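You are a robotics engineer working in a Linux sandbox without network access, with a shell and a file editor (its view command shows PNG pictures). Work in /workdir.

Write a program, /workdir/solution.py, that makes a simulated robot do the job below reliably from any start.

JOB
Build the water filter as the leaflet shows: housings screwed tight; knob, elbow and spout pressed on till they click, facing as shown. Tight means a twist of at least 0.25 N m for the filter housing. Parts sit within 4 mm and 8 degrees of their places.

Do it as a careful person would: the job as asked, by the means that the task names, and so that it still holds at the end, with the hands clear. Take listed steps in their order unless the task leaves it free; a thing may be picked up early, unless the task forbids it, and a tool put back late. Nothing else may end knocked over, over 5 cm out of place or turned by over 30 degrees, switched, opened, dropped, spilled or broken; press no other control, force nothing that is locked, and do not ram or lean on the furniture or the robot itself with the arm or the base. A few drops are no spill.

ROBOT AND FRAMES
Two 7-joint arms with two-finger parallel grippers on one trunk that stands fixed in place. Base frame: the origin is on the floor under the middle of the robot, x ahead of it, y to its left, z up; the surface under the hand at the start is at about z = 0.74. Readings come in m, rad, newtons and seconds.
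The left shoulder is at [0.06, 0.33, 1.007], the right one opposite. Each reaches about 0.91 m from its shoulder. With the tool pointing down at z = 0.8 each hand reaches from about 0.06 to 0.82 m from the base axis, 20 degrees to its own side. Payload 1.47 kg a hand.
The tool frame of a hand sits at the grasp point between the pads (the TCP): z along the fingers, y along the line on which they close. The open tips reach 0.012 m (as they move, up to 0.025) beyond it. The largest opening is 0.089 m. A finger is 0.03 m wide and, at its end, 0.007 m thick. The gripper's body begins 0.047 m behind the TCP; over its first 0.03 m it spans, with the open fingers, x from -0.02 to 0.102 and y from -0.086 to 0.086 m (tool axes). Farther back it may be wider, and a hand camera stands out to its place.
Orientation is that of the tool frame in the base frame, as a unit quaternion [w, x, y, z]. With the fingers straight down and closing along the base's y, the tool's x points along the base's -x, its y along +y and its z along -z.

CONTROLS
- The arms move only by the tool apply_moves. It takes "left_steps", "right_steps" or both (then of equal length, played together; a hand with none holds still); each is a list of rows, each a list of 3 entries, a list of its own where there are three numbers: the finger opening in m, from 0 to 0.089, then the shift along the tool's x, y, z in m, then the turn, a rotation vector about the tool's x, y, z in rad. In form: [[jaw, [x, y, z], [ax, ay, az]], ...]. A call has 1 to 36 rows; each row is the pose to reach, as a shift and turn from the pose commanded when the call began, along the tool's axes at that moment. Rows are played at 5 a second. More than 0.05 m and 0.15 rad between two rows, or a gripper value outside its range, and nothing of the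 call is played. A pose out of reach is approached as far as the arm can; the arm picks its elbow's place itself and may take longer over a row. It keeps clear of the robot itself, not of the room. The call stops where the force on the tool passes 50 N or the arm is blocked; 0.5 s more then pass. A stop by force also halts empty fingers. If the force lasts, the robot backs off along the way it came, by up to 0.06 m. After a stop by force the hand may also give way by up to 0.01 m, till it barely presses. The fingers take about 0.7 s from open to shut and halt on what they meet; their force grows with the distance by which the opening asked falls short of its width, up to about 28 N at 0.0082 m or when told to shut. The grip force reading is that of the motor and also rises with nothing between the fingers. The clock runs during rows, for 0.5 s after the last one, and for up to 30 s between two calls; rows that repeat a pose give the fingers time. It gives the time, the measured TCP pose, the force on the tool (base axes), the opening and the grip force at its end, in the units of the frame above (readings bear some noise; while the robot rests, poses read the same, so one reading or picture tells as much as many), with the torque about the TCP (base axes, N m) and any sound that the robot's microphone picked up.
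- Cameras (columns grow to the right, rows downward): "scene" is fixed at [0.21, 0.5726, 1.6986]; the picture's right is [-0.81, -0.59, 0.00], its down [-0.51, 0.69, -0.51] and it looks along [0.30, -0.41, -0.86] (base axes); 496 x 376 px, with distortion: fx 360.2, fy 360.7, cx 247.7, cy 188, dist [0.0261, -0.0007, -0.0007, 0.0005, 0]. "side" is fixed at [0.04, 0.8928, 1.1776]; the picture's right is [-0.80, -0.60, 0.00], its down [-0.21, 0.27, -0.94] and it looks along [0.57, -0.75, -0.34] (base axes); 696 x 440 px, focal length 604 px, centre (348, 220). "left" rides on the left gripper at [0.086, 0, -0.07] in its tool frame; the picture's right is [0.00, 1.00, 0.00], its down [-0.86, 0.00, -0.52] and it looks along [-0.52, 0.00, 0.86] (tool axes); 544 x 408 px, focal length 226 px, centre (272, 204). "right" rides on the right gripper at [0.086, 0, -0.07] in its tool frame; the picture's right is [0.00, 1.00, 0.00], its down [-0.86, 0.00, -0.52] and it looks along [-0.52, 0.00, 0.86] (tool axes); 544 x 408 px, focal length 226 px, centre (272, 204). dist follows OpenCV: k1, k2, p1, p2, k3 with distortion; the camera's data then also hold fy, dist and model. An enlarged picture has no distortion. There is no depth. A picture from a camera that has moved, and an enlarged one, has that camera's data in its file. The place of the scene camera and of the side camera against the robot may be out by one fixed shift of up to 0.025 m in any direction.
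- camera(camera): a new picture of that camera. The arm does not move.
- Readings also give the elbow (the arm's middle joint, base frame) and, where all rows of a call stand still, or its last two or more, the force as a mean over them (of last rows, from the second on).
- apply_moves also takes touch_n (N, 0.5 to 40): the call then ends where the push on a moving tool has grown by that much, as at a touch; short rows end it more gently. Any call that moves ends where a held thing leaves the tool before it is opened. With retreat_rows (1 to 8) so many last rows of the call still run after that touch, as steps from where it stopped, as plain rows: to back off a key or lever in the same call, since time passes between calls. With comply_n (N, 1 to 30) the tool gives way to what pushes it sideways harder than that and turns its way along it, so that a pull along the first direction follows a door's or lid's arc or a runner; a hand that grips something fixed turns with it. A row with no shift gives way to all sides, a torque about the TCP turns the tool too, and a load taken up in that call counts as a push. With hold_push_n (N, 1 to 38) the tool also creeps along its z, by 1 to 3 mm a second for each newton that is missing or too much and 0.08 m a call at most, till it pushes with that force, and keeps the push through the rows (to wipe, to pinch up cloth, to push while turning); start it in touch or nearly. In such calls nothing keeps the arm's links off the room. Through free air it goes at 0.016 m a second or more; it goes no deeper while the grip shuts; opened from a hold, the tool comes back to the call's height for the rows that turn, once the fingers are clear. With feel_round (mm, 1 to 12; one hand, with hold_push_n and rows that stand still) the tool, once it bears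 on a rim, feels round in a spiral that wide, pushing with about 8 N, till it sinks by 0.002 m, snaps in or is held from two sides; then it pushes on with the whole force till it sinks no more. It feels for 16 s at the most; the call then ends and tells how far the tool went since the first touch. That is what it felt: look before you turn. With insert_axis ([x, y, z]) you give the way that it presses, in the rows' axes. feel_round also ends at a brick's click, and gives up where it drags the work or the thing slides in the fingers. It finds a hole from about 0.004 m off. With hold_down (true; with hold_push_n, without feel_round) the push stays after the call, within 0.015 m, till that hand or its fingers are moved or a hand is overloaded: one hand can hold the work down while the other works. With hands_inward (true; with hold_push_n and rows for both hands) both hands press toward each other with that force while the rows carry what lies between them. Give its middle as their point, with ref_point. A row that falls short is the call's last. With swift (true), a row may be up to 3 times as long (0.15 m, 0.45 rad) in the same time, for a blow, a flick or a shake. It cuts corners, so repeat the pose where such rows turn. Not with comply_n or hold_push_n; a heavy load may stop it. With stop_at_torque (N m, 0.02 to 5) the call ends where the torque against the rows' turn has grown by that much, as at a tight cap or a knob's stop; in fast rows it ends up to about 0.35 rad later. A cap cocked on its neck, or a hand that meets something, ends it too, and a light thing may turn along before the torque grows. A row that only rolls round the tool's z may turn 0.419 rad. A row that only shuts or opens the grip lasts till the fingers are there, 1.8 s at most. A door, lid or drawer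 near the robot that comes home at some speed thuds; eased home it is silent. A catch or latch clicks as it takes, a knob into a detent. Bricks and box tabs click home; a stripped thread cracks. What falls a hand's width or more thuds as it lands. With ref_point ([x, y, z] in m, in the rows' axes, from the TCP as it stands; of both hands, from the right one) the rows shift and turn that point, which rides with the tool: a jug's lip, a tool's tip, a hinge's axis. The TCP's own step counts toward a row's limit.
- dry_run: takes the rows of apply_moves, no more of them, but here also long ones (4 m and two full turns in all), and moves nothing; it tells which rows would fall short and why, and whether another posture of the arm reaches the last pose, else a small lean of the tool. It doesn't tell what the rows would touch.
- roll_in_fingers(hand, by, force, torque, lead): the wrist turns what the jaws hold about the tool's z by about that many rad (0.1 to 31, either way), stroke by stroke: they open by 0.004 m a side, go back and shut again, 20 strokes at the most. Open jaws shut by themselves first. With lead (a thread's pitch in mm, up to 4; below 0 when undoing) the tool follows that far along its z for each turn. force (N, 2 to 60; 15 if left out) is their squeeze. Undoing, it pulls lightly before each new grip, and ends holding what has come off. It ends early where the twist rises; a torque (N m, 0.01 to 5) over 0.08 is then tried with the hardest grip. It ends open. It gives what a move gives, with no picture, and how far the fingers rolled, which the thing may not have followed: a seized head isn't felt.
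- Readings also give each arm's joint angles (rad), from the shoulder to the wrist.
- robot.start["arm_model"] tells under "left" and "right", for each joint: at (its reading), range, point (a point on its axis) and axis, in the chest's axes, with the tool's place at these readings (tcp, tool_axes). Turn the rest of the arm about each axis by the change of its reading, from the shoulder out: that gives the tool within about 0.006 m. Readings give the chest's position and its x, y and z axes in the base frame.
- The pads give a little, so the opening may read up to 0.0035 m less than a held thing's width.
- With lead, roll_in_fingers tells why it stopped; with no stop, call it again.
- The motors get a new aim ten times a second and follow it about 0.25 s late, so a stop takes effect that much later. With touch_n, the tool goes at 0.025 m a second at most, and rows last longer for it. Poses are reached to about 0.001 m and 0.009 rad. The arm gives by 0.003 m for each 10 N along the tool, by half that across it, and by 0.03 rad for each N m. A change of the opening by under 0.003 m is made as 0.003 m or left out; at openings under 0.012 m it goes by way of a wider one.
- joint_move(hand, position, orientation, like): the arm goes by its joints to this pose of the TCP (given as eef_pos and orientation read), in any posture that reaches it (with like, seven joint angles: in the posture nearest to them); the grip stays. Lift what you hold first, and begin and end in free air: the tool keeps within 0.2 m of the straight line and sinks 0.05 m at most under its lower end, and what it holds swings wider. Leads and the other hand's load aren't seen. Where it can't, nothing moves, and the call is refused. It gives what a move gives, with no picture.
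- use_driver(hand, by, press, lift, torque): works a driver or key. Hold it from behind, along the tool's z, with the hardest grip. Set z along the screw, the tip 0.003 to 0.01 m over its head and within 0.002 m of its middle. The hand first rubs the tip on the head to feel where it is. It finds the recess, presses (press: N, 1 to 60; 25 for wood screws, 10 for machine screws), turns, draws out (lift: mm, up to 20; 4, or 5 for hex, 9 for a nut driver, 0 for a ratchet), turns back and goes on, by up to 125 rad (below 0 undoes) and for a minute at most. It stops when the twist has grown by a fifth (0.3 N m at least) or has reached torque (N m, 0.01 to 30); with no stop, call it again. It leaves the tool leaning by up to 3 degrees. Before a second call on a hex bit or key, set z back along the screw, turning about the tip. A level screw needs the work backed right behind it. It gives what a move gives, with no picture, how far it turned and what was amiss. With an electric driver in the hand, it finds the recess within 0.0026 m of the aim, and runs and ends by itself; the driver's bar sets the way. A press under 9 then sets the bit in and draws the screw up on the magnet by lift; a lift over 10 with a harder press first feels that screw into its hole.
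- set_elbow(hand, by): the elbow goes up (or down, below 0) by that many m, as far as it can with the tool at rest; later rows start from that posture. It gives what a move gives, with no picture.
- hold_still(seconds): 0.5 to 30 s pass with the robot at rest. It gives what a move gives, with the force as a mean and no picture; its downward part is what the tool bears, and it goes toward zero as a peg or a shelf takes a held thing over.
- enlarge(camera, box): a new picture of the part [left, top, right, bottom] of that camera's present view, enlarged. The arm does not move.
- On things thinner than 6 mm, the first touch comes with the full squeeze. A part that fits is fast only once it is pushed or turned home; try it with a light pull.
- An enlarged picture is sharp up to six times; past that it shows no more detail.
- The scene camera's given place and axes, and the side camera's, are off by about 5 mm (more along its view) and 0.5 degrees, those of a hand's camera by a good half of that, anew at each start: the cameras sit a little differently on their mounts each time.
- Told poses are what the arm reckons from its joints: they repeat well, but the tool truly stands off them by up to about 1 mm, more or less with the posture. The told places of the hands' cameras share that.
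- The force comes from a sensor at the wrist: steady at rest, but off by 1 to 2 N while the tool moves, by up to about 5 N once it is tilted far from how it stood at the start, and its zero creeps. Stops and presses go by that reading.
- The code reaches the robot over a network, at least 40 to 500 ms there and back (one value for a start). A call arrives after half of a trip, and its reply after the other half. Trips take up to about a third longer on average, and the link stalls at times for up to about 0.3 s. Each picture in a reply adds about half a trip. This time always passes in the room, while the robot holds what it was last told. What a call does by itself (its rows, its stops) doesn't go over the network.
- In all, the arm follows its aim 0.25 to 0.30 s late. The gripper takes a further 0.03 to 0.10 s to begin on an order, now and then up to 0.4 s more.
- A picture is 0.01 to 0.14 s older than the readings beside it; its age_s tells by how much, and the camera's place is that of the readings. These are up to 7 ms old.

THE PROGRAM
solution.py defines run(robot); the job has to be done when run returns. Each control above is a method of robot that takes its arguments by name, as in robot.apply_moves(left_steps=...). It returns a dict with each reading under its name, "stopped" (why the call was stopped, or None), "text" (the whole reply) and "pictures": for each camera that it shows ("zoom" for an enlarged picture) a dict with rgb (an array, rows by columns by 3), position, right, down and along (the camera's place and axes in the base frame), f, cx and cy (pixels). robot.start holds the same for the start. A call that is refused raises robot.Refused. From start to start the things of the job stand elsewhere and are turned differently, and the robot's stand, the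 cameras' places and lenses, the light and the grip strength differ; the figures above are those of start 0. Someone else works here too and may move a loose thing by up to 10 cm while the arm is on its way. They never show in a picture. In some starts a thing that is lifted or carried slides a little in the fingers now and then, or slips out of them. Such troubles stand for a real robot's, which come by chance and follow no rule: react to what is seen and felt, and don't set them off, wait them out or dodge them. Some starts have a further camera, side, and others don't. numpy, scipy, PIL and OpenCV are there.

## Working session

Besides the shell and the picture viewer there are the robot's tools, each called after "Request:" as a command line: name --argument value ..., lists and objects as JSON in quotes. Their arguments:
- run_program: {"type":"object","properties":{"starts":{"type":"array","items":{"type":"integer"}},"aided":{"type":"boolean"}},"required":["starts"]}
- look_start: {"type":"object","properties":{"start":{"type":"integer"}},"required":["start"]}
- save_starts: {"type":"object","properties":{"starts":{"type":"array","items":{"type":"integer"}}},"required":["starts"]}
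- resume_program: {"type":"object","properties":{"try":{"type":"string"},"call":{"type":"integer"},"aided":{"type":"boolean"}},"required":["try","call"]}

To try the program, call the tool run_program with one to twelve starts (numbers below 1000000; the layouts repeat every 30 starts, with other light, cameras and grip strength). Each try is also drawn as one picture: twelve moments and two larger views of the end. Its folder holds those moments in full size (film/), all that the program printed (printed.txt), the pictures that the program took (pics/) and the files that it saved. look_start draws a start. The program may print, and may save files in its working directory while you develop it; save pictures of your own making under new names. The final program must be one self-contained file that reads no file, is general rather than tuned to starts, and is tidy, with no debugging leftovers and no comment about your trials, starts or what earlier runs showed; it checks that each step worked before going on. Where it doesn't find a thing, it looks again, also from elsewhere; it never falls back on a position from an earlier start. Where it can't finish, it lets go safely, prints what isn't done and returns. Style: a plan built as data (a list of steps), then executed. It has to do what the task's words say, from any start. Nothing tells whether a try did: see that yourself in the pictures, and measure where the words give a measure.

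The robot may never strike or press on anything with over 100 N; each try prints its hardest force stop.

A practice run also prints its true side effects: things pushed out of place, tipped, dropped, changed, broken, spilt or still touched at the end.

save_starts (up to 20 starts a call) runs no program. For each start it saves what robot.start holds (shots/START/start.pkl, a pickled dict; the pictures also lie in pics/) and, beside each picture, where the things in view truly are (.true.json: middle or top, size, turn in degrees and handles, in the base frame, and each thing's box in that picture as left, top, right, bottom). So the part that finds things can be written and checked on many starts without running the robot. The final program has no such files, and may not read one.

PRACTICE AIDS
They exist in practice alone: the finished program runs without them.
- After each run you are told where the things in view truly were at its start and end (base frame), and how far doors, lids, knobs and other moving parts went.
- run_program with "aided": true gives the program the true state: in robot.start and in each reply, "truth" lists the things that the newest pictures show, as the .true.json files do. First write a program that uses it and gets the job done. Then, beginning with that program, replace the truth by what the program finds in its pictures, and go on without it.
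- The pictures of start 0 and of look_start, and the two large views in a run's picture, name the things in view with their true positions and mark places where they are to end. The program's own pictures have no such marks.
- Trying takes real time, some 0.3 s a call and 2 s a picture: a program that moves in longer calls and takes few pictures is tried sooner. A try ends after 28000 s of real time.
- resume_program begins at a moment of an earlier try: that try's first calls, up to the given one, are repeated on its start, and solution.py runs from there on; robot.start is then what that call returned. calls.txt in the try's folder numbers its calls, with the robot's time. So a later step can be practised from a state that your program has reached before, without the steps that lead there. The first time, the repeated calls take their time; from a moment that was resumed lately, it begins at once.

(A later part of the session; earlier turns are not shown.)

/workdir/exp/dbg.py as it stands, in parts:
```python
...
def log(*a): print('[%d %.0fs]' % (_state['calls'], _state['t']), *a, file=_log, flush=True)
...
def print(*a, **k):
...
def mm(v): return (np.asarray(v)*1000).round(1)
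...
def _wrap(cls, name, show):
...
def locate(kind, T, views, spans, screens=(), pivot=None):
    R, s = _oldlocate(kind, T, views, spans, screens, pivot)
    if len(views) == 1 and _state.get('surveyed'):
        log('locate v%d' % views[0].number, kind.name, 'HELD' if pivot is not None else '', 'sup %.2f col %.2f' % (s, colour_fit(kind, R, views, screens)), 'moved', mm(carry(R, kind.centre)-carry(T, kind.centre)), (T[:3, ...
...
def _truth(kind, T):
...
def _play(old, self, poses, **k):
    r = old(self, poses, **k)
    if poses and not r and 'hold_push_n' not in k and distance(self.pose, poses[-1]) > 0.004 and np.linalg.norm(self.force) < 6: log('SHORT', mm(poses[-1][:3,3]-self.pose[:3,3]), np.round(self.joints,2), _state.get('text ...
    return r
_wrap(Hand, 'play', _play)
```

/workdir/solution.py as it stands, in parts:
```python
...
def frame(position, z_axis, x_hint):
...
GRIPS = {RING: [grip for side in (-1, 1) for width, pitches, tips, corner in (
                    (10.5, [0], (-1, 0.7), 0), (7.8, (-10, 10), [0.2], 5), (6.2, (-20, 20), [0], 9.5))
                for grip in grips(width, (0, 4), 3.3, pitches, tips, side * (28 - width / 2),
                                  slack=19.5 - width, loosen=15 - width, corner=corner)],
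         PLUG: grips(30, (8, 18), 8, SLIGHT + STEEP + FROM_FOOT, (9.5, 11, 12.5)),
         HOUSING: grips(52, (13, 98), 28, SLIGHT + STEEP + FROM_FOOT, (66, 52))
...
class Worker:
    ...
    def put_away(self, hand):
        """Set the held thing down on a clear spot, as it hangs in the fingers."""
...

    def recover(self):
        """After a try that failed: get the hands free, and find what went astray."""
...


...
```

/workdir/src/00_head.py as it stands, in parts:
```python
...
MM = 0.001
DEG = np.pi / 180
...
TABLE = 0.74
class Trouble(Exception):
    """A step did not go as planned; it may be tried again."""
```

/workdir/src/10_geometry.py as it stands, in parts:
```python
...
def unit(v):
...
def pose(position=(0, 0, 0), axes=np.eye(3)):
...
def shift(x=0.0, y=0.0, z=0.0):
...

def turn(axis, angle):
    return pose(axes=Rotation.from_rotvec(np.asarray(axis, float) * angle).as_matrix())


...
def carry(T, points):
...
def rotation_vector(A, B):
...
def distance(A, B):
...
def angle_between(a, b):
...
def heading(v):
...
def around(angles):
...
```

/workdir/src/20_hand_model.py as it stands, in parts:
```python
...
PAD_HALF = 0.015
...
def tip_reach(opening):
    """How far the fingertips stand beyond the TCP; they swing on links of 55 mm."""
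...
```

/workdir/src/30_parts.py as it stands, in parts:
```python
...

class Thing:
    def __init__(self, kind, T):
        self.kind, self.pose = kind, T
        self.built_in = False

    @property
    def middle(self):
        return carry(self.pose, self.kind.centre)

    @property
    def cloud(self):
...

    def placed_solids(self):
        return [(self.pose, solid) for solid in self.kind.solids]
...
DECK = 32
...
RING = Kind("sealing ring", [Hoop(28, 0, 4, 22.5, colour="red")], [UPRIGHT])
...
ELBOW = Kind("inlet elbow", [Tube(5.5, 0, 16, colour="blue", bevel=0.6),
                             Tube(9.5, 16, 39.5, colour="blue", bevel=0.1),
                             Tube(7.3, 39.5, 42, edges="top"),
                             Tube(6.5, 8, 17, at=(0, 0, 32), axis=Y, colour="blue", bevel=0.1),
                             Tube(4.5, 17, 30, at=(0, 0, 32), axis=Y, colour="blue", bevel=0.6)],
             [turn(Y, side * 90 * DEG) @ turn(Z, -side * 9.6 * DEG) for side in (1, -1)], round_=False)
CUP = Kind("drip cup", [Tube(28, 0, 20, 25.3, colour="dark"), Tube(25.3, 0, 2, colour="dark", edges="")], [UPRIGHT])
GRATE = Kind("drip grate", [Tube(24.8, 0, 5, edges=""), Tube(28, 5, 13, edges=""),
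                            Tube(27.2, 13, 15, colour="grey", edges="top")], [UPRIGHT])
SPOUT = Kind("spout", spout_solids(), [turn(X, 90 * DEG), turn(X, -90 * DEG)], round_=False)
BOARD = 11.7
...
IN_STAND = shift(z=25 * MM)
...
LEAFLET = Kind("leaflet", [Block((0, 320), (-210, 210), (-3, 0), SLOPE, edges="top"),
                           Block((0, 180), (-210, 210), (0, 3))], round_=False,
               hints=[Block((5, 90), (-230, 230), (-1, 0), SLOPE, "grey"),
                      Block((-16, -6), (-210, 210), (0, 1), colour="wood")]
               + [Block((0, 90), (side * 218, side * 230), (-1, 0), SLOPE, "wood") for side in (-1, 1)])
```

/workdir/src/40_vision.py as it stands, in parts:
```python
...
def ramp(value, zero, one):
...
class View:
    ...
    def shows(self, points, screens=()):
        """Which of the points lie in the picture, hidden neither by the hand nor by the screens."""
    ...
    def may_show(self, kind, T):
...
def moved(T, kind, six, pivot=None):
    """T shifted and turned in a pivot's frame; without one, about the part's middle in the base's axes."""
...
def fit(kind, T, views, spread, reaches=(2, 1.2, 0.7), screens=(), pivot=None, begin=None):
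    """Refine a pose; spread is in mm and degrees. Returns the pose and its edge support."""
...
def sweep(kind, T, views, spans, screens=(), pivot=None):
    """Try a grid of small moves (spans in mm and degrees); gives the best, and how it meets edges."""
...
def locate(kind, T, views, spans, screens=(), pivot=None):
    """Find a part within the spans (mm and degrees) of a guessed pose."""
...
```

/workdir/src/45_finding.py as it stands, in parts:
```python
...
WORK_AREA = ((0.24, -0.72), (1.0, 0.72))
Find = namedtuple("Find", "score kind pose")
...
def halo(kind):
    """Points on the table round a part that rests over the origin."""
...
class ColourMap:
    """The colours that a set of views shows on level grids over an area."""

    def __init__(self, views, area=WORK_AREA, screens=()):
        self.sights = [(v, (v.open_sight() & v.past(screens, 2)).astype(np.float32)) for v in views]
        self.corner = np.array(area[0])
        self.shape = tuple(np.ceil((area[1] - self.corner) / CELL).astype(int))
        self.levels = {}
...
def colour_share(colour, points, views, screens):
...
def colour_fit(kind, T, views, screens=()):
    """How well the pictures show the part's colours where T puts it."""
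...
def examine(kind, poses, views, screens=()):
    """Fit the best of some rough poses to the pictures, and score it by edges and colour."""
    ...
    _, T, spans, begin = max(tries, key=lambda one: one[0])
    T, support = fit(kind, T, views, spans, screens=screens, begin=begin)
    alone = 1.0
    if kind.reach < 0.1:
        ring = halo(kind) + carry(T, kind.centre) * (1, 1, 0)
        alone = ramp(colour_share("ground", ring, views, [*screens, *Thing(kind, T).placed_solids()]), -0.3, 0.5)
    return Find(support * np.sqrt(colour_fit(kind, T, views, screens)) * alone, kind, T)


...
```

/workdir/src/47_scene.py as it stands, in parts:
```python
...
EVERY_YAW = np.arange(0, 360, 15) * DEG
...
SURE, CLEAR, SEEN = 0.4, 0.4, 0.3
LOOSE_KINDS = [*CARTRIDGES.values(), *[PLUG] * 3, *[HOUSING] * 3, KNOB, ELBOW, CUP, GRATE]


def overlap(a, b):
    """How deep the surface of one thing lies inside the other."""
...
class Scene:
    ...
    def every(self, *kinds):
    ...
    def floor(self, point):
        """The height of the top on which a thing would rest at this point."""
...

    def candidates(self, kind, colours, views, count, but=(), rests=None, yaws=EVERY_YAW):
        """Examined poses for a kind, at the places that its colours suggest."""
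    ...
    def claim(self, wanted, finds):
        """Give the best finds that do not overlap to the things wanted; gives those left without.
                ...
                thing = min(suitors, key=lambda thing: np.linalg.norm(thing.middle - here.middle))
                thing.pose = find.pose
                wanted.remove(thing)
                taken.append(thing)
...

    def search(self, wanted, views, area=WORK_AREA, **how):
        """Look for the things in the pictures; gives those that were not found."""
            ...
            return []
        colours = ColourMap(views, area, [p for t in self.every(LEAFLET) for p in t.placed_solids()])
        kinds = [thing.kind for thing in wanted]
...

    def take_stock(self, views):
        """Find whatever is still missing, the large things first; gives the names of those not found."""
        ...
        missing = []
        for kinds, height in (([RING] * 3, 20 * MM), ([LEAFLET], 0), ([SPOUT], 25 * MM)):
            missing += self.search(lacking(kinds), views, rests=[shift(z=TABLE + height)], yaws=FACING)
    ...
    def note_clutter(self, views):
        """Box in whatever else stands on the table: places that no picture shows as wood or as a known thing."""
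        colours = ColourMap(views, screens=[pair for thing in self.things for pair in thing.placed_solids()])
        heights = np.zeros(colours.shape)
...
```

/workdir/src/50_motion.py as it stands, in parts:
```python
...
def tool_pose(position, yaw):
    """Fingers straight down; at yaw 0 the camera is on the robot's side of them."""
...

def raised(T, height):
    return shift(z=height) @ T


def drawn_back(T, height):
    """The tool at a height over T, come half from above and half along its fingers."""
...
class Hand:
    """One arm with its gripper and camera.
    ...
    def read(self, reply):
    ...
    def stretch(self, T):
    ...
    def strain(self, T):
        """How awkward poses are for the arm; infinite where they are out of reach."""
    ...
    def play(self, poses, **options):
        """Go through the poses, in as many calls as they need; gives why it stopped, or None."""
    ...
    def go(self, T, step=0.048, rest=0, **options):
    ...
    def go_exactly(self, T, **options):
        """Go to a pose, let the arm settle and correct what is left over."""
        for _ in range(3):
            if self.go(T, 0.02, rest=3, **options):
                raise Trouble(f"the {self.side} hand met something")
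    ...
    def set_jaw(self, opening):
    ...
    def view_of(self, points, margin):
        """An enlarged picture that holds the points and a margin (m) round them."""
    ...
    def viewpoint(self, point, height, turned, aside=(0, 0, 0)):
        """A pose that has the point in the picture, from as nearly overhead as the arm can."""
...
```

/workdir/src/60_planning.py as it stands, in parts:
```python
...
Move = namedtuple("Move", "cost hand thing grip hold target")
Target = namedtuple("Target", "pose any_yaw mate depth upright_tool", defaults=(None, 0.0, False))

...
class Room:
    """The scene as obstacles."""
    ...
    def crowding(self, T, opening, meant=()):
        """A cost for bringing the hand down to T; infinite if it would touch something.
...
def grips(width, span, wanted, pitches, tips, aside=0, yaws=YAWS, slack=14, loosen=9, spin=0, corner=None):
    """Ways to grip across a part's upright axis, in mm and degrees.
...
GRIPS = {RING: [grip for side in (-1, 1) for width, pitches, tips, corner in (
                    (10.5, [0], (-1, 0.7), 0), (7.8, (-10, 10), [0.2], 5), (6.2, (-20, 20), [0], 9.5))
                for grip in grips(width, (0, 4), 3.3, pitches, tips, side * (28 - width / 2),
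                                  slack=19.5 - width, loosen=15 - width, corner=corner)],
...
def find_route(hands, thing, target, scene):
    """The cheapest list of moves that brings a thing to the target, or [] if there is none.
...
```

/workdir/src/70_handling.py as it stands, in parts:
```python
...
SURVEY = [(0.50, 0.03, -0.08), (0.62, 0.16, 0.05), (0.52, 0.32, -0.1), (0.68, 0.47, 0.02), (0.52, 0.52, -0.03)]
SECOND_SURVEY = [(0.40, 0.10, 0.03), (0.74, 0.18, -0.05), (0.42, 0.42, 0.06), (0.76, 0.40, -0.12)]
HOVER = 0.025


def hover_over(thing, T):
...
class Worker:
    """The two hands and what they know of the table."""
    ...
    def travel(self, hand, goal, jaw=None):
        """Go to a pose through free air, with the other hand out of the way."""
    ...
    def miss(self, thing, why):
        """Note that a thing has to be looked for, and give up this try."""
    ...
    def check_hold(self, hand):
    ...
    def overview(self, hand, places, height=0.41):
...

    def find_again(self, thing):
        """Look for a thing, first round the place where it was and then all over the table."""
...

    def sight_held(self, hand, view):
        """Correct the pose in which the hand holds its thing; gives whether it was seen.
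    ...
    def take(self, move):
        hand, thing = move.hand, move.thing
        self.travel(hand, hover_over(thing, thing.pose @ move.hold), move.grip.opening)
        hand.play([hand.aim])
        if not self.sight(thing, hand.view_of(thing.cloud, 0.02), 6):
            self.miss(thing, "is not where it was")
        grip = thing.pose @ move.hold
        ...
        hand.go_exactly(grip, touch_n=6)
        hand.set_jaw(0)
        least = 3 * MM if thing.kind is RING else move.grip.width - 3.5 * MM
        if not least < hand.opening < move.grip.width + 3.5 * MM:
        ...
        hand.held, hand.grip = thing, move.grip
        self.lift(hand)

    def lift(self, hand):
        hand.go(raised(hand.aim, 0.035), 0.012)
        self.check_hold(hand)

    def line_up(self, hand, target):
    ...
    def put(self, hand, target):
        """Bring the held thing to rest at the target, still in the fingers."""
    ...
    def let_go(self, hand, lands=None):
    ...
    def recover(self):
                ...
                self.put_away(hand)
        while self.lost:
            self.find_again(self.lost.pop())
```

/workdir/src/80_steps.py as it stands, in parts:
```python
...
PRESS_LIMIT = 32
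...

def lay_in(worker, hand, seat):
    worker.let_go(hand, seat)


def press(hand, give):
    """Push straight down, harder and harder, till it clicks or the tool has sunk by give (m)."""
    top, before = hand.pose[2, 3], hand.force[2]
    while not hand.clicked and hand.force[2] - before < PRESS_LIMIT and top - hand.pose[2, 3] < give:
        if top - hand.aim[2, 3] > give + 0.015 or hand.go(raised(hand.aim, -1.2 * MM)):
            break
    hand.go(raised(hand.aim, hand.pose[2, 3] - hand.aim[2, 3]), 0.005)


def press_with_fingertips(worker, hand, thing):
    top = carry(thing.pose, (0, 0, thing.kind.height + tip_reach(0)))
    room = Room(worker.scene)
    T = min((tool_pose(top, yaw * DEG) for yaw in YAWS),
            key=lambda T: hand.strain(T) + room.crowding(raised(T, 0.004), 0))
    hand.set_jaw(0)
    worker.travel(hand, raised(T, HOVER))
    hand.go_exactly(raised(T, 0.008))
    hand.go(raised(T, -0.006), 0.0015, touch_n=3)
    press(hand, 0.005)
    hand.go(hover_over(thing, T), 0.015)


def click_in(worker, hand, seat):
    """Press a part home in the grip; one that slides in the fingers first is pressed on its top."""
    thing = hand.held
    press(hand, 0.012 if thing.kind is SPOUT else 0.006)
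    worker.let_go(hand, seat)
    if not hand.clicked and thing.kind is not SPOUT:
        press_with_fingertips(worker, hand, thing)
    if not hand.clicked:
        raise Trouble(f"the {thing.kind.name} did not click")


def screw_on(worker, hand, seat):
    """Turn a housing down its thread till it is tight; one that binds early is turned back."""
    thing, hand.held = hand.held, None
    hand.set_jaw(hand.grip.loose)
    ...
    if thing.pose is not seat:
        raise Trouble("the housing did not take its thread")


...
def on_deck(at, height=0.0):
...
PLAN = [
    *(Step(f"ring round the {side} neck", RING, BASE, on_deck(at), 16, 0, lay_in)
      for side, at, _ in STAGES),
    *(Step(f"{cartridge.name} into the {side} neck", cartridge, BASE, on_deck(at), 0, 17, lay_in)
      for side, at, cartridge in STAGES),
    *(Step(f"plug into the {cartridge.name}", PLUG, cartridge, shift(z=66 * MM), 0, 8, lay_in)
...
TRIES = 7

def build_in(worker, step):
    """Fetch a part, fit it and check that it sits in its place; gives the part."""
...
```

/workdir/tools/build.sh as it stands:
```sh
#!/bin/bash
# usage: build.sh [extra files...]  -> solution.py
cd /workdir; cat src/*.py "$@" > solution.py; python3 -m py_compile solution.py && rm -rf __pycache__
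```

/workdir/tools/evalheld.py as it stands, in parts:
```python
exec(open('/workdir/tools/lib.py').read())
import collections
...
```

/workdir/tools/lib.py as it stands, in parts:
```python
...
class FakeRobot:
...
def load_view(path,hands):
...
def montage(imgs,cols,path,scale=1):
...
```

```bash
cd /workdir; cat > /tmp/m.py <<'E'
exec(open('/workdir/tools/lib.py').read())
ims=[]
for n,vs in ((1,(33,43,44)),(4,(28,39,40))):
    hands={s:Hand(FakeRobot(n),s) for s in ('left','right')}
    for k in vs:
        v=load_view(f'runs/016_start{n}/v{k:03d}.pkl',hands); S=restore(v,hands); sp=S.every(SPOUT)[0]
        im=draw(v,[(SPOUT,sp.pose)],1); im=cv2.resize(im,(600,450)); cv2.putText(im,f'{n}:{k} yaw{heading(sp.pose[:3,0])/DEG:.0f}',(5,20),0,.7,(0,255,255),2); ims.append(im)
montage(ims,3,'/tmp/m.png')
E
python3 /tmp/m.py; grep -h "locate.*spout" runs/016_start1/log.txt runs/016_start4/log.txt | cut -c1-100; ls runs/016_start1 runs/016_start1/film | grep -v pkl
```

```text
[156 286s] locate v33 spout  sup 0.58 col 0.69 moved [ 0.2 -1.   0. ] [0.  0.  2.8] 
[170 310s] locate v34 spout  sup 0.63 col 0.67 moved [-2.   1.6  0. ] [-0.   0.  -4.7] 
[183 334s] locate v35 spout  sup 0.53 col 0.64 moved [ 0.1 -2.2  0. ] [0.  0.  3.7] 
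[196 362s] locate v36 spout  sup 0.54 col 0.64 moved [-2.7  3.3  0. ] [ 0.  -0.   3.1] 
[209 387s] locate v37 spout  sup 0.45 col 0.63 moved [-0.1 -3.6  0. ] [-0.   0.  -2.4] 
[222 412s] locate v38 spout  sup 0.44 col 0.64 moved [-2.2  2.5  0. ] [ 0.  -0.   4.5] 
[237 440s] locate v39 spout  sup 0.50 col 0.67 moved [-3.   3.5  0. ] [ 0.  -0.   8.9] 
[251 466s] locate v40 spout  sup 0.51 col 0.66 moved [-2.   0.7  0. ] [-0.   0.  -2.3] 
[268 509s] locate v41 spout  sup 0.51 col 0.67 moved [-0.2 -3.8  0. ] [ 0.   0.  -0.3] 
[281 535s] locate v42 spout  sup 0.48 col 0.64 moved [ 1.2 -5.   0. ] [-0.  -0.  -8.9] 
[296 563s] locate v43 spout  sup 0.54 col 0.69 moved [-1.9 -1.   0. ] [-0.  -0.  -0.7] 
[307 588s] locate v44 spout HELD sup 0.72 col 0.26 moved [-0.1  9.7  0.2] [2.1 0.  0. ] 
[111 216s] locate v28 spout  sup 0.57 col 0.65 moved [ 0.8 -3.4  0. ] [0.  0.  6.1] 
[125 241s] locate v29 spout  sup 0.52 col 0.68 moved [-1.9  2.2  0. ] [-0.  -0.  -2.8] 
[140 269s] locate v30 spout  sup 0.47 col 0.64 moved [-1.4 -2.7  0. ] [-0.   0.   0.3] 
[155 301s] locate v31 spout  sup 0.56 col 0.64 moved [-2.8  2.2  0. ] [-0.   0.  -4.2] 
[169 330s] locate v32 spout  sup 0.54 col 0.63 moved [-3.3 -0.   0. ] [ 0.   0.  -0.3] 
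[182 355s] locate v33 spout  sup 0.55 col 0.61 moved [-2.7 -1.4  0. ] [-0.  0.  3.] 
[197 381s] locate v34 spout  sup 0.50 col 0.66 moved [-2.   3.3  0. ] [ 0.  -0.  -5.7] 
[210 406s] locate v35 spout  sup 0.46 col 0.59 moved [-1.8  0.4  0. ] [ 0.  -0.   7.6] 
[225 438s] locate v36 spout  sup 0.46 col 0.67 moved [-2.8 -0.6  0. ] [ 0. -0.  0.] 
[240 467s] locate v37 spout  sup 0.53 col 0.66 moved [-3.4 -2.1  0. ] [ 0.   0.  -5.5] 
[253 492s] locate v38 spout  sup 0.47 col 0.63 moved [-2.9  1.7  0. ] [-0.   0.   0.4] 
[265 519s] locate v39 spout HELD sup 0.74 col 0.26 moved [0.  7.5 1.1] [-3.1  0.  -0. ] 
[280 542s] locate v40 spout  sup 0.45 col 0.57 moved [-0.7  1.3 -0. ] [0.  0.  1.8] 
runs/016_start1:
calls.txt
film
film.png
log.txt
pics
printed.txt
solution.py

runs/016_start1/film:
00_0s.png
01_27s.png
02_55s.png
03_80s.png
04_121s.png
05_157s.png
06_210s.png
07_264s.png
08_326s.png
09_404s.png
10_526s.png
11_638s.png
```

View /tmp/m.png

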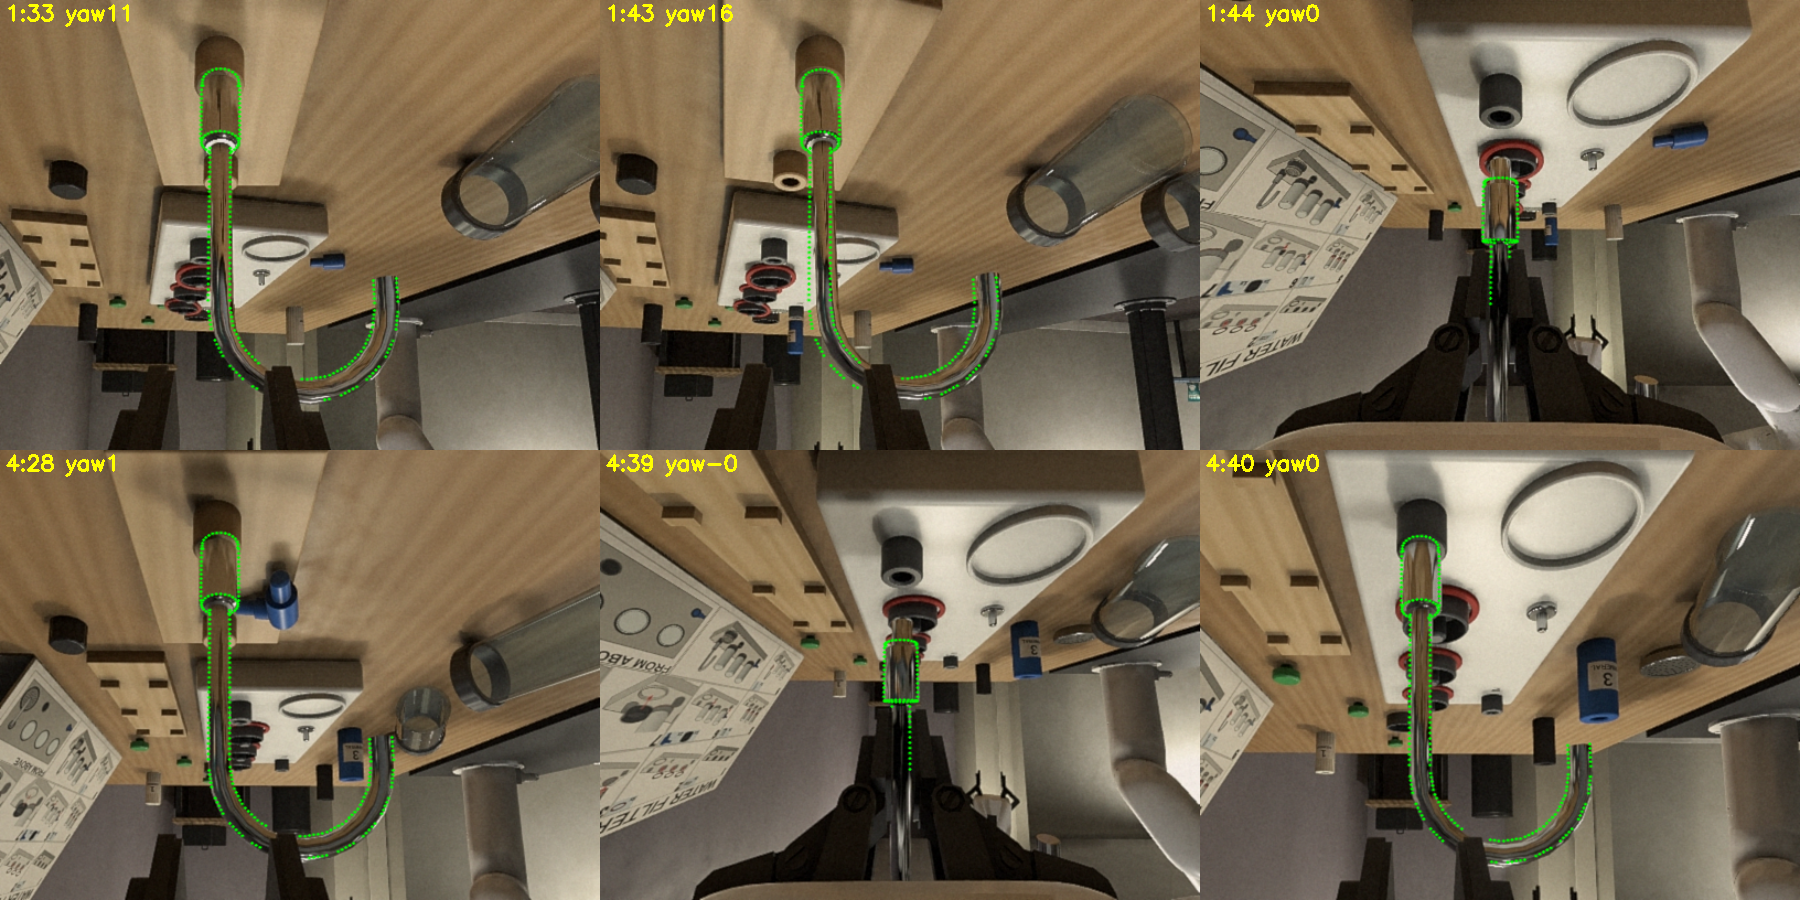

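```bash
cd /workdir
python3 - <<'E'
import re
def sub(f,a,b):
    s=open(f).read(); assert s.count(a)==1,(f,a,s.count(a)); open(f,'w').write(s.replace(a,b))
sub('src/30_parts.py','''class Thing:
    def __init__(self, kind, T):
        self.kind, self.pose = kind, T
        self.built_in = False
''','''class Thing:
    """A part on the table. haunts are the poses that it was lately taken from or brought to."""

    def __init__(self, kind, T):
        self.kind, self.pose, self.haunts = kind, T, []
        self.built_in = self.fast = False
''')
sub('src/30_parts.py','''    def placed_solids(self):''','''    def sits_at(self, seat):
        askew = (angle_between(self.pose[:3, 2], seat[:3, 2]) if self.kind.round
                 else np.linalg.norm(rotation_vector(self.pose, seat)))
        return distance(self.pose, seat) < 4 * MM and askew < 7 * DEG

    def placed_solids(self):''')
sub('src/30_parts.py','''    @property
    def lean(self):
        return angle_between(self.pose[:3, 2], Z)

''','')
sub('src/60_planning.py','''(10.5, [0], (-1, 0.7), 0), (7.8, (-10, 10), [0.2], 5), (6.2, (-20, 20), [0], 9.5))
                for grip in grips(width, (0, 4), 3.3,''','''(10.5, [0], (-1.2, 0.7), 0), (7.8, (-10, 10), [-1], 5), (6.2, (-20, 20), [-1.2], 9.5))
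                for grip in grips(width, (0, 4), 4,''')

# finding
sub('src/45_finding.py','''    T, support = fit(kind, T, views, spans, screens=screens, begin=begin)
    alone = 1.0
    if kind.reach < 0.1:
        ring = halo(kind) + carry(T, kind.centre) * (1, 1, 0)
        alone = ramp(colour_share("ground", ring, views, [*screens, *Thing(kind, T).placed_solids()]), -0.3, 0.5)
    return Find(support * np.sqrt(colour_fit(kind, T, views, screens)) * alone, kind, T)
''','''    return judged(kind, *fit(kind, T, views, spans, screens=screens, begin=begin), views, screens)


def examine_leaning(kind, T, views, screens=()):
    """Fit a part near a rough pose, where it may lean on something."""
    views, pivot = [v for v in views if v.may_show(kind, T)], raised(T @ pose(kind.centre), 0.005)
    spans = (8, 8, 8, 20, 20, 0 if kind.round else 20)
    begin = sweep(kind, raised(T, 0.005), views, spans, screens, pivot)[0]
    T, support = fit(kind, raised(T, 0.005), views, spans, (4, 3, 2, 1.2, 0.7), screens, pivot, begin)
    return judged(kind, T, 0.85 * support, views, screens)


def judged(kind, T, support, views, screens):
    """Score a fitted pose by its edges, its colours and the bare ground round it."""
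    alone = 1.0
    if kind.reach < 0.1:
        ring = halo(kind) + carry(T, kind.centre) * (1, 1, 0)
        alone = ramp(colour_share("ground", ring, views, [*screens, *Thing(kind, T).placed_solids()]), -0.3, 0.5)
    return Find(support * np.sqrt(colour_fit(kind, T, views, screens)) * alone, kind, T)
''')
sub('src/47_scene.py','''    def take_stock(self, views):''','''    def search_closely(self, wanted, views):
        """Look for things that went astray: also on the deck, at their haunts, and leaning on others."""
        colours = ColourMap(views, screens=[p for t in self.every(LEAFLET) for p in t.placed_solids()])
        screens, finds = self.screens(wanted), []
        others = [thing for thing in self.things if thing not in wanted]
        for kind in dict.fromkeys(thing.kind for thing in wanted):
            some = self.candidates(kind, colours, views, 5, wanted)
            for find in self.candidates(kind, colours, views, 5, wanted, [raised(T, TABLE + DECK * MM) for T in kind.rests]):
                some += [find] * (self.floor(carry(find.pose, kind.centre)) > TABLE + BOARD * MM + MM)
            if kind in HOLDERS:
                some += self.candidates(kind, colours, views, 3, wanted, [shift(z=TABLE + HOLDERS[kind])])
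            some += [examine(kind, [T], views, screens) for thing in wanted if thing.kind is kind for T in thing.haunts]
            some += [examine_leaning(kind, find.pose, views, screens)
                     for find in sorted(some, key=lambda find: -find.score)[:4]]
            finds += [find for find in some if all(overlap(Thing(kind, find.pose), t) < 5 * MM for t in others)]
        return self.claim(wanted, finds)

    def doubtful(self, views):
        """The loose things that the pictures should show in their places, and do not."""
        result = []
        for thing in self.every(RING, SPOUT, *LOOSE_KINDS):
            screens = self.screens([thing])
            shown = [v for v in views if v.shows(thing.cloud, screens).mean() > 0.6]
            if shown and not thing.fast:
                T, support = fit(thing.kind, thing.pose, shown, (2, 2, 0, 0, 0, 3), screens=screens)
                result += [thing] * (judged(thing.kind, T, support, shown, screens).score < SEEN)
        return result

    def take_stock(self, views):''')
sub('src/47_scene.py','''KNOB, ELBOW, CUP, GRATE]
''','''KNOB, ELBOW, CUP, GRATE]
HOLDERS = {RING: 20 * MM, SPOUT: IN_STAND[2, 3]}
''')
sub('src/47_scene.py','(([RING] * 3, 20 * MM), ([LEAFLET], 0), ([SPOUT], 25 * MM))','(([RING] * 3, HOLDERS[RING]), ([LEAFLET], 0), ([SPOUT], HOLDERS[SPOUT]))')
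sub('src/47_scene.py','''                thing.pose = find.pose
                wanted''','''                thing.built_in &= here.sits_at(thing.pose)
                thing.pose = find.pose
                wanted''')
sub('src/47_scene.py','def search(self, wanted, views, area=WORK_AREA, **how):','def search(self, wanted, views, **how):')
sub('src/47_scene.py','colours = ColourMap(views, area, [p for t in self.every(LEAFLET) for p in t.placed_solids()])','colours = self.colours_in(views)')
sub('src/47_scene.py','colours = ColourMap(views, screens=[p for t in self.every(LEAFLET) for p in t.placed_solids()])','colours = self.colours_in(views)')
sub('src/47_scene.py','''    def candidates(self''','''    def colours_in(self, views):
        return ColourMap(views, [pair for thing in self.every(LEAFLET) for pair in thing.placed_solids()])

    def candidates(self''')
sub('src/47_scene.py','ColourMap(views, screens=[pair','ColourMap(views, [pair')
sub('src/45_finding.py','''level grids over an area."""

    def __init__(self, views, area=WORK_AREA, screens=()):''','''level grids over the table."""

    def __init__(self, views, screens):''')
sub('src/45_finding.py','np.array(area[0])','np.array(WORK_AREA[0])')
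sub('src/45_finding.py','(area[1] - self.corner)','(WORK_AREA[1] - self.corner)')
sub('src/50_motion.py','''def raised(T, height):
    return shift(z=height) @ T


''','')
sub('src/10_geometry.py','''def turn(axis, angle):''','''def raised(T, height):
    return shift(z=height) @ T


def turn(axis, angle):''')

# handling
f='src/70_handling.py'; s=open(f).read()
a=s.index('    def find_again'); b=s.index('    def sight_held')
s=s[:a]+'''    def look_down_on(self, hand, thing):
        top = np.array([*thing.middle[:2], thing.cloud[:, 2].max()])
        self.travel(hand, hand.viewpoint(top, 0.19, 110 * DEG))
        hand.play([hand.aim])
        return hand.view_of(thing.cloud, 0.02)

    def review(self, point, lost=()):
        """Look round a point, and farther till the lost things are found; notes whatever has moved."""
        x, y, _ = point
        hands = sorted(self.hands, key=lambda hand: -hand.sign * y)
        near = [(x + dx, abs(y) + dy, ahead) for dx, dy, ahead in NEAR_SURVEY]
        views = []
        for hand, places, height in [(hands[0], near, 0.33), *product(hands, [SURVEY], [0.41]),
                                     *product(hands, [SECOND_SURVEY], [0.33])]:
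            views += self.overview(hand, places, height)
            wanted = list(dict.fromkeys([*lost, *self.scene.doubtful(views)]))
            lost = [thing for thing in self.scene.search_closely(wanted, views) if thing in lost]
            if not lost:
                return
        self.scene.things = [thing for thing in self.scene.things if thing not in lost]
        raise Trouble(f"the {lost[0].kind.name} was not found")

    def sight(self, thing, views, span):
        """Correct a resting thing's pose from close pictures; gives whether it was seen."""
        screens = self.scene.screens([thing])
        spin = 0 if thing.kind.round and abs(thing.pose[2, 2]) > 0.99 else 8
        T, support = locate(thing.kind, thing.pose, views, (span, span, 0, 0, 0, spin), screens)
        if thing.kind is SPOUT:
            T, support = fit(SPOUT, T, views, (2, 2, 0, 2, 2, 4), (3, 2, 1.2, 0.7), screens, pose(T[:3, 3]))
        score = support * np.sqrt(colour_fit(thing.kind, T, views, screens))
        if score > SEEN:
            thing.pose = T
        return score > SEEN

'''+s[b:]
open(f,'w').write(s)
sub(f,'HOVER = 0.025\n','NEAR_SURVEY = [(-0.04, 0.04, -0.08), (0.03, 0.0, 0.06), (0.0, -0.05, -0.02)]\nHOVER, SPOUT_WEIGHT = 0.025, 0.75\n')
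sub(f,'''        self.travel(hand, hover_over(thing, thing.pose @ move.hold), move.grip.opening)
        hand.play([hand.aim])
        if not self.sight(thing, hand.view_of(thing.cloud, 0.02), 6):
''','''        thing.haunts = [thing.pose, raised(move.target.pose, -move.target.short)]
        views = [self.look_down_on(hand, thing)] if thing.kind is SPOUT else []
        self.travel(hand, hover_over(thing, thing.pose @ move.hold), move.grip.opening)
        hand.play([hand.aim])
        if not self.sight(thing, views + [hand.view_of(thing.cloud, 0.02)], 6):
''')
sub(f,'''        hand.set_jaw(0)
        least''','''        if thing.kind is RING and thing.pose[2, 3] < self.scene.floor(thing.middle) + 2 * MM:
            hand.go(raised(grip, -3 * MM), 0.001, touch_n=3)
        unladen = hand.force[2]
        hand.set_jaw(0)
        least''')
sub(f,'''        self.lift(hand)

    def lift(self, hand):
        hand.go(raised(hand.aim, 0.035), 0.012)
        self.check_hold(hand)
''','''        self.lift(hand, unladen)

    def lift(self, hand, unladen):
        """Lift what has been gripped; if it sticks, or its stand comes up too, put it back."""
        thing, grip = hand.held, hand.aim
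        stuck = hand.go(raised(grip, 0.035), 0.005, rest=3 * (thing.kind is SPOUT), touch_n=10)
        self.check_hold(hand)
        if stuck or (thing.kind is SPOUT and unladen - hand.force[2] > 2 * SPOUT_WEIGHT):
            hand.go(grip, 0.003, touch_n=4 + 10 * bool(stuck))
            self.let_go(hand)
            self.miss(thing, "does not come free")
''')
sub(f,'''        while self.lost:
            self.find_again(self.lost.pop())
''','''        lost, self.lost = self.lost, []
        if lost:
            self.review(lost[0].middle, lost)
''')
sub('src/60_planning.py','"pose any_yaw mate depth upright_tool", defaults=(None, 0.0, False))','"pose any_yaw mate short depth upright_tool", defaults=(None, 0.0, 0.0, False))')

f='src/80_steps.py'; s=open(f).read()
a=s.index('def lay_in'); b=s.index('def press_with_fingertips')
s=s[:a]+'''def lay_in(worker, hand, seat):
    worker.let_go(hand, seat)


def ring_on_neck(worker, hand, ring, seat):
    """See whether a ring lies at the foot of its neck or has caught on the rim, one side up."""
    views, screens = [hand.view_of(carry(seat, RING.cloud), 0.015)], worker.scene.screens([ring])
    caught = [seat @ shift(z=10.5 * MM) @ turn(axis, 18 * DEG) @ shift(z=-2 * MM) for axis in around(EVERY_YAW)]
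    fits = [fit(RING, T, views, spread, (3, 2, 1.2, 0.7), screens)
            for T, spread in [(seat, (1.5, 1.5, 0, 0, 0, 0)), *product(caught, [(1.5, 1.5, 1, 5, 5, 0)])]]
    T, support = max(fits, key=lambda one: one[1])
    if support < 0.6:
        worker.miss(ring, "is not on its neck")
    ring.pose = T


def stroke_down(worker, ring, seat, clear):
    """Stroke a caught ring's high side outward and down, with the fingertips clear (m) of the neck's axis."""
    outward, room = unit(-ring.pose[:3, 2] * (1, 1, 0)), Room(worker.scene, [ring])

    def tips_at(quarter, radius, height):
        place = seat[:3, 3] + (radius + (PAD_HALF, 7 * MM)[quarter % 2]) * outward + (height + tip_reach(0)) * Z
        return tool_pose(place, heading(outward) + quarter * np.pi / 2)

    hand, quarter = min(product(worker.hands, range(4)),
                        key=lambda way: way[0].strain(tips_at(way[1], clear, 0.02)) + 0.5 * (way[1] % 2)
                        + room.crowding(tips_at(way[1], clear, 0.02), 0) + 2 * distance(way[0].pose, seat))
    hand.set_jaw(0)
    worker.travel(hand, tips_at(quarter, 0.012, 0.045))
    hand.go_exactly(tips_at(quarter, 0.012, 0.028))
    hand.go(tips_at(quarter, clear, 0.016), 0.002, touch_n=5)
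    hand.go(tips_at(quarter, clear, hand.aim[2, 3] - tip_reach(0) - seat[2, 3]), 0.0015, rest=2)
    hand.go(tips_at(quarter, clear, 0.005), 0.002, touch_n=8)
    hand.go(tips_at(quarter, clear, 0.07), 0.015)
    return hand


def settle_ring(worker, hand, ring, seat):
    for clear in (24.5, 25.5, 24, 26):
        ring_on_neck(worker, hand, ring, seat)
        if ring.sits_at(seat):
            return
        hand = stroke_down(worker, ring, seat, clear * MM)
    raise Trouble("the sealing ring stays caught on the rim")


def press(hand, give):
    """Push straight down, harder and harder, till it clicks or the tool has sunk by give (m).

    The tool yields to sideways forces, which would cock the part.
    """
    top, before = hand.pose[2, 3], hand.force
    while not hand.clicked and hand.force[2] - before[2] < PRESS_LIMIT and top - hand.pose[2, 3] < give:
        way = (hand.force - before) * (0.2 * MM, 0.2 * MM, 0) - 1.2 * MM * Z
        if top - hand.aim[2, 3] > give + 0.015 or hand.go(pose(way) @ hand.aim):
            break
    hand.go(hand.pose, 0.005)


'''+s[b:]
a=s.index('def build_in')
s=s[:a]+'''def fetch(worker, step, loose, target):
    """Bring one of the loose parts to the target; gives the last move, with the part still held."""
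    route = min((find_route(worker.hands, thing, target, worker.scene) for thing in loose), key=route_cost)
    if not route:
        raise Trouble(f"no hand can take the {step.kind.name} there")
    for move in route:
        worker.take(move)
        worker.put(move.hand, move.target)
        if move is not route[-1]:
            worker.let_go(move.hand, move.target.pose)
    return route[-1]


def check_seat(worker, hand, thing, seat):
    if thing.kind is RING:
        return settle_ring(worker, hand, thing, seat)
    views = [hand.view_of(thing.cloud, 0.02)] + ([worker.look_down_on(hand, thing)] if thing.kind is SPOUT else [])
    if not (worker.sight(thing, views, 5) and thing.sits_at(seat)):
        worker.miss(thing, "does not sit in its place")


def build_in(worker, step):
    """Fetch a part, fit it and check that it sits in its place; gives the part."""
    scene = worker.scene
    mate = scene.every(step.mate)[0]
    seat = mate.pose @ step.seat
    if all(thing.built_in for thing in scene.every(step.kind)):
        worker.review(seat[:3, 3], [Thing(step.kind, seat)])
    loose = [thing for thing in scene.every(step.kind) if not thing.built_in]
    thing = min(loose, key=lambda thing: distance(thing.pose, seat))
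    on_neck = step.kind is RING and np.linalg.norm(thing.middle - seat[:3, 3] - 0.008 * Z) < 0.009
    if thing.fast or on_neck or (step.fix is lay_in and thing.sits_at(seat)):
        hand = min(worker.hands, key=lambda hand: hand.stretch(tool_pose(thing.middle, 0)))
        worker.look_down_on(hand, thing)
    else:
        move = fetch(worker, step, loose, Target(raised(seat, step.short * MM), step.kind.round, mate,
                                                 step.short * MM, step.depth * MM, step.fix is screw_on))
        hand, thing, seat = move.hand, move.thing, raised(move.target.pose, -step.short * MM)
        step.fix(worker, hand, seat)
    check_seat(worker, hand, thing, seat)
    thing.built_in = True
    return thing


def attempt(robot, words, action, *arguments):
    """Do something that may fail; gives its result, or says why it failed and gives None."""
    try:
        return action(*arguments) or True
    except (Trouble, robot.Refused, ArithmeticError, LookupError, ValueError) as trouble:
        print(f"{words}: {trouble}")
        return None


def run(robot):
    worker, parts = Worker(robot), {}
    tries = dict.fromkeys((step.words for step in PLAN), TRIES)

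    def undone():
        return [step for step in PLAN if not (parts.get(step.words) and parts[step.words].built_in)]

    if any(attempt(robot, "survey", worker.survey) for _ in range(3)):
        while undone() and tries[undone()[0].words]:
            step = undone()[0]
            tries[step.words] -= 1
            parts[step.words] = attempt(robot, step.words, build_in, worker, step)
            if not parts[step.words]:
                attempt(robot, "recovery", worker.recover)
            elif not undone():
                attempt(robot, "last look", worker.review, parts[step.words].middle)
    for hand in worker.hands:
        attempt(robot, "hands clear", worker.park, hand)
    print(f"Not done from this step on: {undone()[0].words}." if undone() else "The water filter is built.")
'''
open(f,'w').write(s)
sub(f,'on_deck(at), 16, 0, lay_in)','on_deck(at), 18.5, 0, lay_in)')
sub(f,'''    if not hand.clicked:
        raise Trouble(f"the {thing.kind.name} did not click")
''','''    if not hand.clicked:
        worker.miss(thing, "did not click")
    thing.fast = True
''')
sub(f,'for _ in range(3):\n        if not tight','for _ in range(5):\n        if not tight')
sub(f,'''        raise Trouble("the housing did not take its thread")
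''','''        worker.miss(thing, "did not take its thread")
    for inside in worker.scene.things:
        inside.fast |= distance(inside.pose, raised(seat, 0.03)) < 0.04 and inside.built_in or inside is thing
''')
E
grep -n "Target(" src/*.py; grep -n "def sub\|\.lean" src/*.py
```

```text
src/60_planning.py:204:    standing = [Target(spot, True) for spot in spots] if kind.round else [target._replace(any_yaw=True)]
src/60_planning.py:205:    lying = [Target(spot @ turn(Z, yaw * DEG - heading(rest[:3, 2])) @ rest, kind.round)
src/80_steps.py:181:        move = fetch(worker, step, loose, Target(raised(seat, step.short * MM), step.kind.round, mate,
```

```bash
cd /workdir; cat > tools/sub.py <<'E'
def sub(f,a,b):
    import glob
    f=glob.glob('/workdir/src/%s*'%f)[0] if f[0].isdigit() else f
    s=open(f).read(); assert s.count(a)==1,(f,a,s.count(a)); open(f,'w').write(s.replace(a,b))
def between(f,a,b,new):
    import glob
    f=glob.glob('/workdir/src/%s*'%f)[0] if f[0].isdigit() else f
    s=open(f).read(); i=s.index(a); j=s.index(b,i) if b else len(s); open(f,'w').write(s[:i]+new+s[j:])
E
python3 - <<'E'
exec(open('/workdir/tools/sub.py').read())
sub('70','''        if thing.kind is SPOUT:
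            T, support = fit(SPOUT, T, views, (2, 2, 0, 2, 2, 4), (3, 2, 1.2, 0.7), screens, pose(T[:3, 3]))
        score = support * np.sqrt(colour_fit(thing.kind, T, views, screens))
        if score > SEEN:
            thing.pose = T
''','''        leaning_in_bush = thing.kind is SPOUT and T[2, 2] > 0.99
        if leaning_in_bush:
            T, support = fit(SPOUT, T, views, (2, 2, 0, 2, 2, 4), (3, 2, 1.2, 0.7), screens, pose(T[:3, 3]))
        score = support * np.sqrt(colour_fit(thing.kind, T, views, screens))
        if score > SEEN:
            thing.pose = frame(T[:3, 3], Z, T[:3, 0]) if leaning_in_bush else T
''')
sub('47','for thing in wanted if thing.kind is kind for T in thing.haunts]','for thing in wanted if thing.kind is kind\n                     for T in (thing.pose, *thing.haunts)]')
between('70','    def recover(self)',None,'''    def free_hands(self):
        for hand in sorted(self.hands, key=lambda hand: hand.pose[2, 3]):
            if hand.aim[2, 3] < 0.85 or (hand.held and hand.aim[2, 3] < 0.9):
                hand.go(raised(hand.aim, min(0.9 - hand.aim[2, 3], 0.08)), 0.02)
            if hand.held:
                self.put_away(hand)

    def recover(self):
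        """Get the hands free, and find what went astray in the last try."""
        self.free_hands()
        lost, self.lost = self.lost, []
        if lost:
            self.review(lost[0].middle, lost)
''')
between('80','def check_seat',None,'''def check_seat(worker, hand, thing, seat):
    """A click or a tight thread shows that a round part is home; the others are looked at."""
    if thing.kind is RING:
        settle_ring(worker, hand, thing, seat)
    elif not (thing.fast and thing.kind.round):
        views = [hand.view_of(thing.cloud, 0.02)] + ([worker.look_down_on(hand, thing)] if thing.kind is SPOUT else [])
        if not (worker.sight(thing, views, 5) and thing.sits_at(seat)):
            worker.miss(thing, "does not sit in its place")


def build_in(worker, step):
    """Fetch a part, fit it and check that it sits in its place; gives the part."""
    worker.recover()
    scene = worker.scene
    mate = scene.every(step.mate)[0]
    seat = mate.pose @ step.seat
    if all(thing.built_in for thing in scene.every(step.kind)):
        worker.review(seat[:3, 3], [Thing(step.kind, seat)])
    loose = [thing for thing in scene.every(step.kind) if not thing.built_in]
    thing = min(loose, key=lambda thing: distance(thing.pose, seat))
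    on_neck = step.kind is RING and np.linalg.norm(thing.middle - seat[:3, 3] - 0.008 * Z) < 0.009
    if thing.fast or on_neck or (step.fix is lay_in and thing.sits_at(seat)):
        hand = min(worker.hands, key=lambda hand: hand.stretch(tool_pose(thing.middle, 0)))
        worker.look_down_on(hand, thing)
    else:
        move = fetch(worker, step, loose, Target(raised(seat, step.short * MM), step.kind.round, mate,
                                                 step.short * MM, step.depth * MM, step.fix is screw_on))
        hand, thing, seat = move.hand, move.thing, raised(move.target.pose, -step.short * MM)
        step.fix(worker, hand, seat)
    check_seat(worker, hand, thing, seat)
    thing.built_in = True
    return thing


def attempt(words, action, *arguments):
    """Do something that may fail; gives its result, or says why it failed and gives None."""
    try:
        return action(*arguments) or True
    except Exception as trouble:
        print(f"{words}: {trouble}")
        return None


def run(robot):
    worker, parts = Worker(robot), {}
    tries = dict.fromkeys((step.words for step in PLAN), TRIES)

    def undone():
        return [step for step in PLAN if not (parts.get(step.words) and parts[step.words].built_in)]

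    if any(attempt("survey", worker.survey) for _ in range(3)):
        while undone() and tries[undone()[0].words]:
            step = undone()[0]
            tries[step.words] -= 1
            parts[step.words] = attempt(step.words, build_in, worker, step)
            if not undone():
                attempt("last look", worker.review, parts[step.words].middle)
    attempt("letting go", worker.free_hands)
    for hand in worker.hands:
        attempt("hands clear", worker.park, hand)
    print(f"Not done from this step on: {undone()[0].words}." if undone() else "The water filter is built.")
''')
s=open('exp/dbg.py').read()
s=s.replace("if len(views) == 1 and _state.get('surveyed'):","if len(views) <= 2 and _state.get('surveyed'):")
s=s.replace("_state.get('text','')[:300].replace('\\n',' '))","")
s=s.replace("np.round(self.joints,2), \n","np.round(self.joints,2))\n")
s+='''
def attempt(words, action, *arguments):
    try:
        r = action(*arguments) or True
        log('DONE', words); return r
    except Exception as trouble:
        if not isinstance(trouble, Trouble): log('EXC', traceback.format_exc()[-900:])
        print(f"{words[:24]}: {str(trouble)[:70]}")
_oldring = ring_on_neck
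def ring_on_neck(worker, hand, ring, seat):
    _oldring(worker, hand, ring, seat); log('RING v%d' % len(_views), 'tilt %.0f' % (angle_between(ring.pose[:3,2], Z)/DEG), mm(ring.middle-seat[:3,3]), _truth(RING, ring.pose))
def _sight(old, self, thing, views, span):
    r = old(self, thing, views, span)
    if not thing.kind.round: log('SIGHT', thing.kind.name, r, thing.pose[:3,3], 'yaw %.1f' % (heading(thing.pose[:3,0])/DEG))
    return r
_wrap(Worker, 'sight', _sight)
def _doubt(old, self, views):
    r = old(self, views); log('doubtful v%d' % views[-1].number, [(t.kind.name, t.middle.round(3).tolist()) for t in r]); return r
_wrap(Scene, 'doubtful', _doubt)
'''
open('exp/dbg.py','w').write(s)
open('exp/e17.py','w').write('''
_first = set()
def _lu(old, self, hand, target):
    T = old(self, hand, target); k = hand.held.kind; key = (k.name, round(T[1,3], 2))
    rng = np.random.default_rng(int(abs(T[1,3])*1e7))
    if key not in _first and target.mate is not None and target.pose[2,2] > 0.99:
        _first.add(key)
        if k is RING: T = pose(around(np.array(rng.uniform(0, 6.28)))*2.5*MM) @ T
        if k in (ELBOW, SPOUT) and abs(heading(T[:3,0])) < 0.05:
            e = rng.choice([0, 6, -12, 20]); log('YAWERR', k.name, e); T = T @ turn(Z, e*DEG)
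    return T
_wrap(Worker, 'line_up', _lu)
''')
E
grep -n "SHORT" exp/dbg.py; tools/build.sh exp/dbg.py exp/e17.py; python3 -m pyflakes solution.py 2>/dev/null | head; python3 -c "
import os; os.chdir('/tmp'); exec(open('/workdir/solution.py').read()); print([(g.pitch,round(g.cost,2)) for g in GRIPS[RING]])"; cat tools/plantest.py
```

```text
83:    if poses and not r and 'hold_push_n' not in k and distance(self.pose, poses[-1]) > 0.004 and np.linalg.norm(self.force) < 6: log('SHORT', mm(poses[-1][:3,3]-self.pose[:3,3]), np.round(self.joints,2))
[(0, np.float64(0.0)), (0, np.float64(1.5)), (-10, np.float64(0.2)), (10, np.float64(0.2)), (-20, np.float64(0.38)), (20, np.float64(0.38)), (0, np.float64(0.0)), (0, np.float64(1.5)), (-10, np.float64(0.2)), (10, np.float64(0.2)), (-20, np.float64(0.38)), (20, np.float64(0.38))]
exec(open('/workdir/tools/lib.py').read())
for n in map(int,sys.argv[1:]):
    S,hands=load_scene(n); print('== start',n)
    for r in S.every(RING): r.pose=frame(r.pose[:3,3],Z,S.every(RACK)[0].pose[:3,0])
    for step in PLAN:
        t0=time.time()
        if not S.every(step.mate) or not [t for t in S.every(step.kind) if not t.built_in]: print('  missing',step.words); continue
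        mate=S.every(step.mate)[0]
        target = Target(raised(mate.pose @ step.seat, step.short * MM), step.kind.round, mate, step.depth * MM, upright_tool=step.fix is screw_on)
        route=min((find_route(hands,t,target,S) for t in S.every(step.kind) if not t.built_in),key=route_cost)
        if len(route)!=1 or route[0].cost>5 or time.time()-t0>3: print('  %s %.0fs: '%(step.words[:14]+step.words[-11:],time.time()-t0),' ; '.join(map(describe,route)) or 'NONE')
        t=route[0].thing if route else [t for t in S.every(step.kind) if not t.built_in][0]
        t.pose=mate.pose@step.seat; t.built_in=True
```

```bash
cd /workdir; sed -i 's/step.kind.round, mate, step.depth \* MM, upright/step.kind.round, mate, step.short*MM, step.depth * MM, upright/' tools/plantest.py
```

```text
(no output)
```

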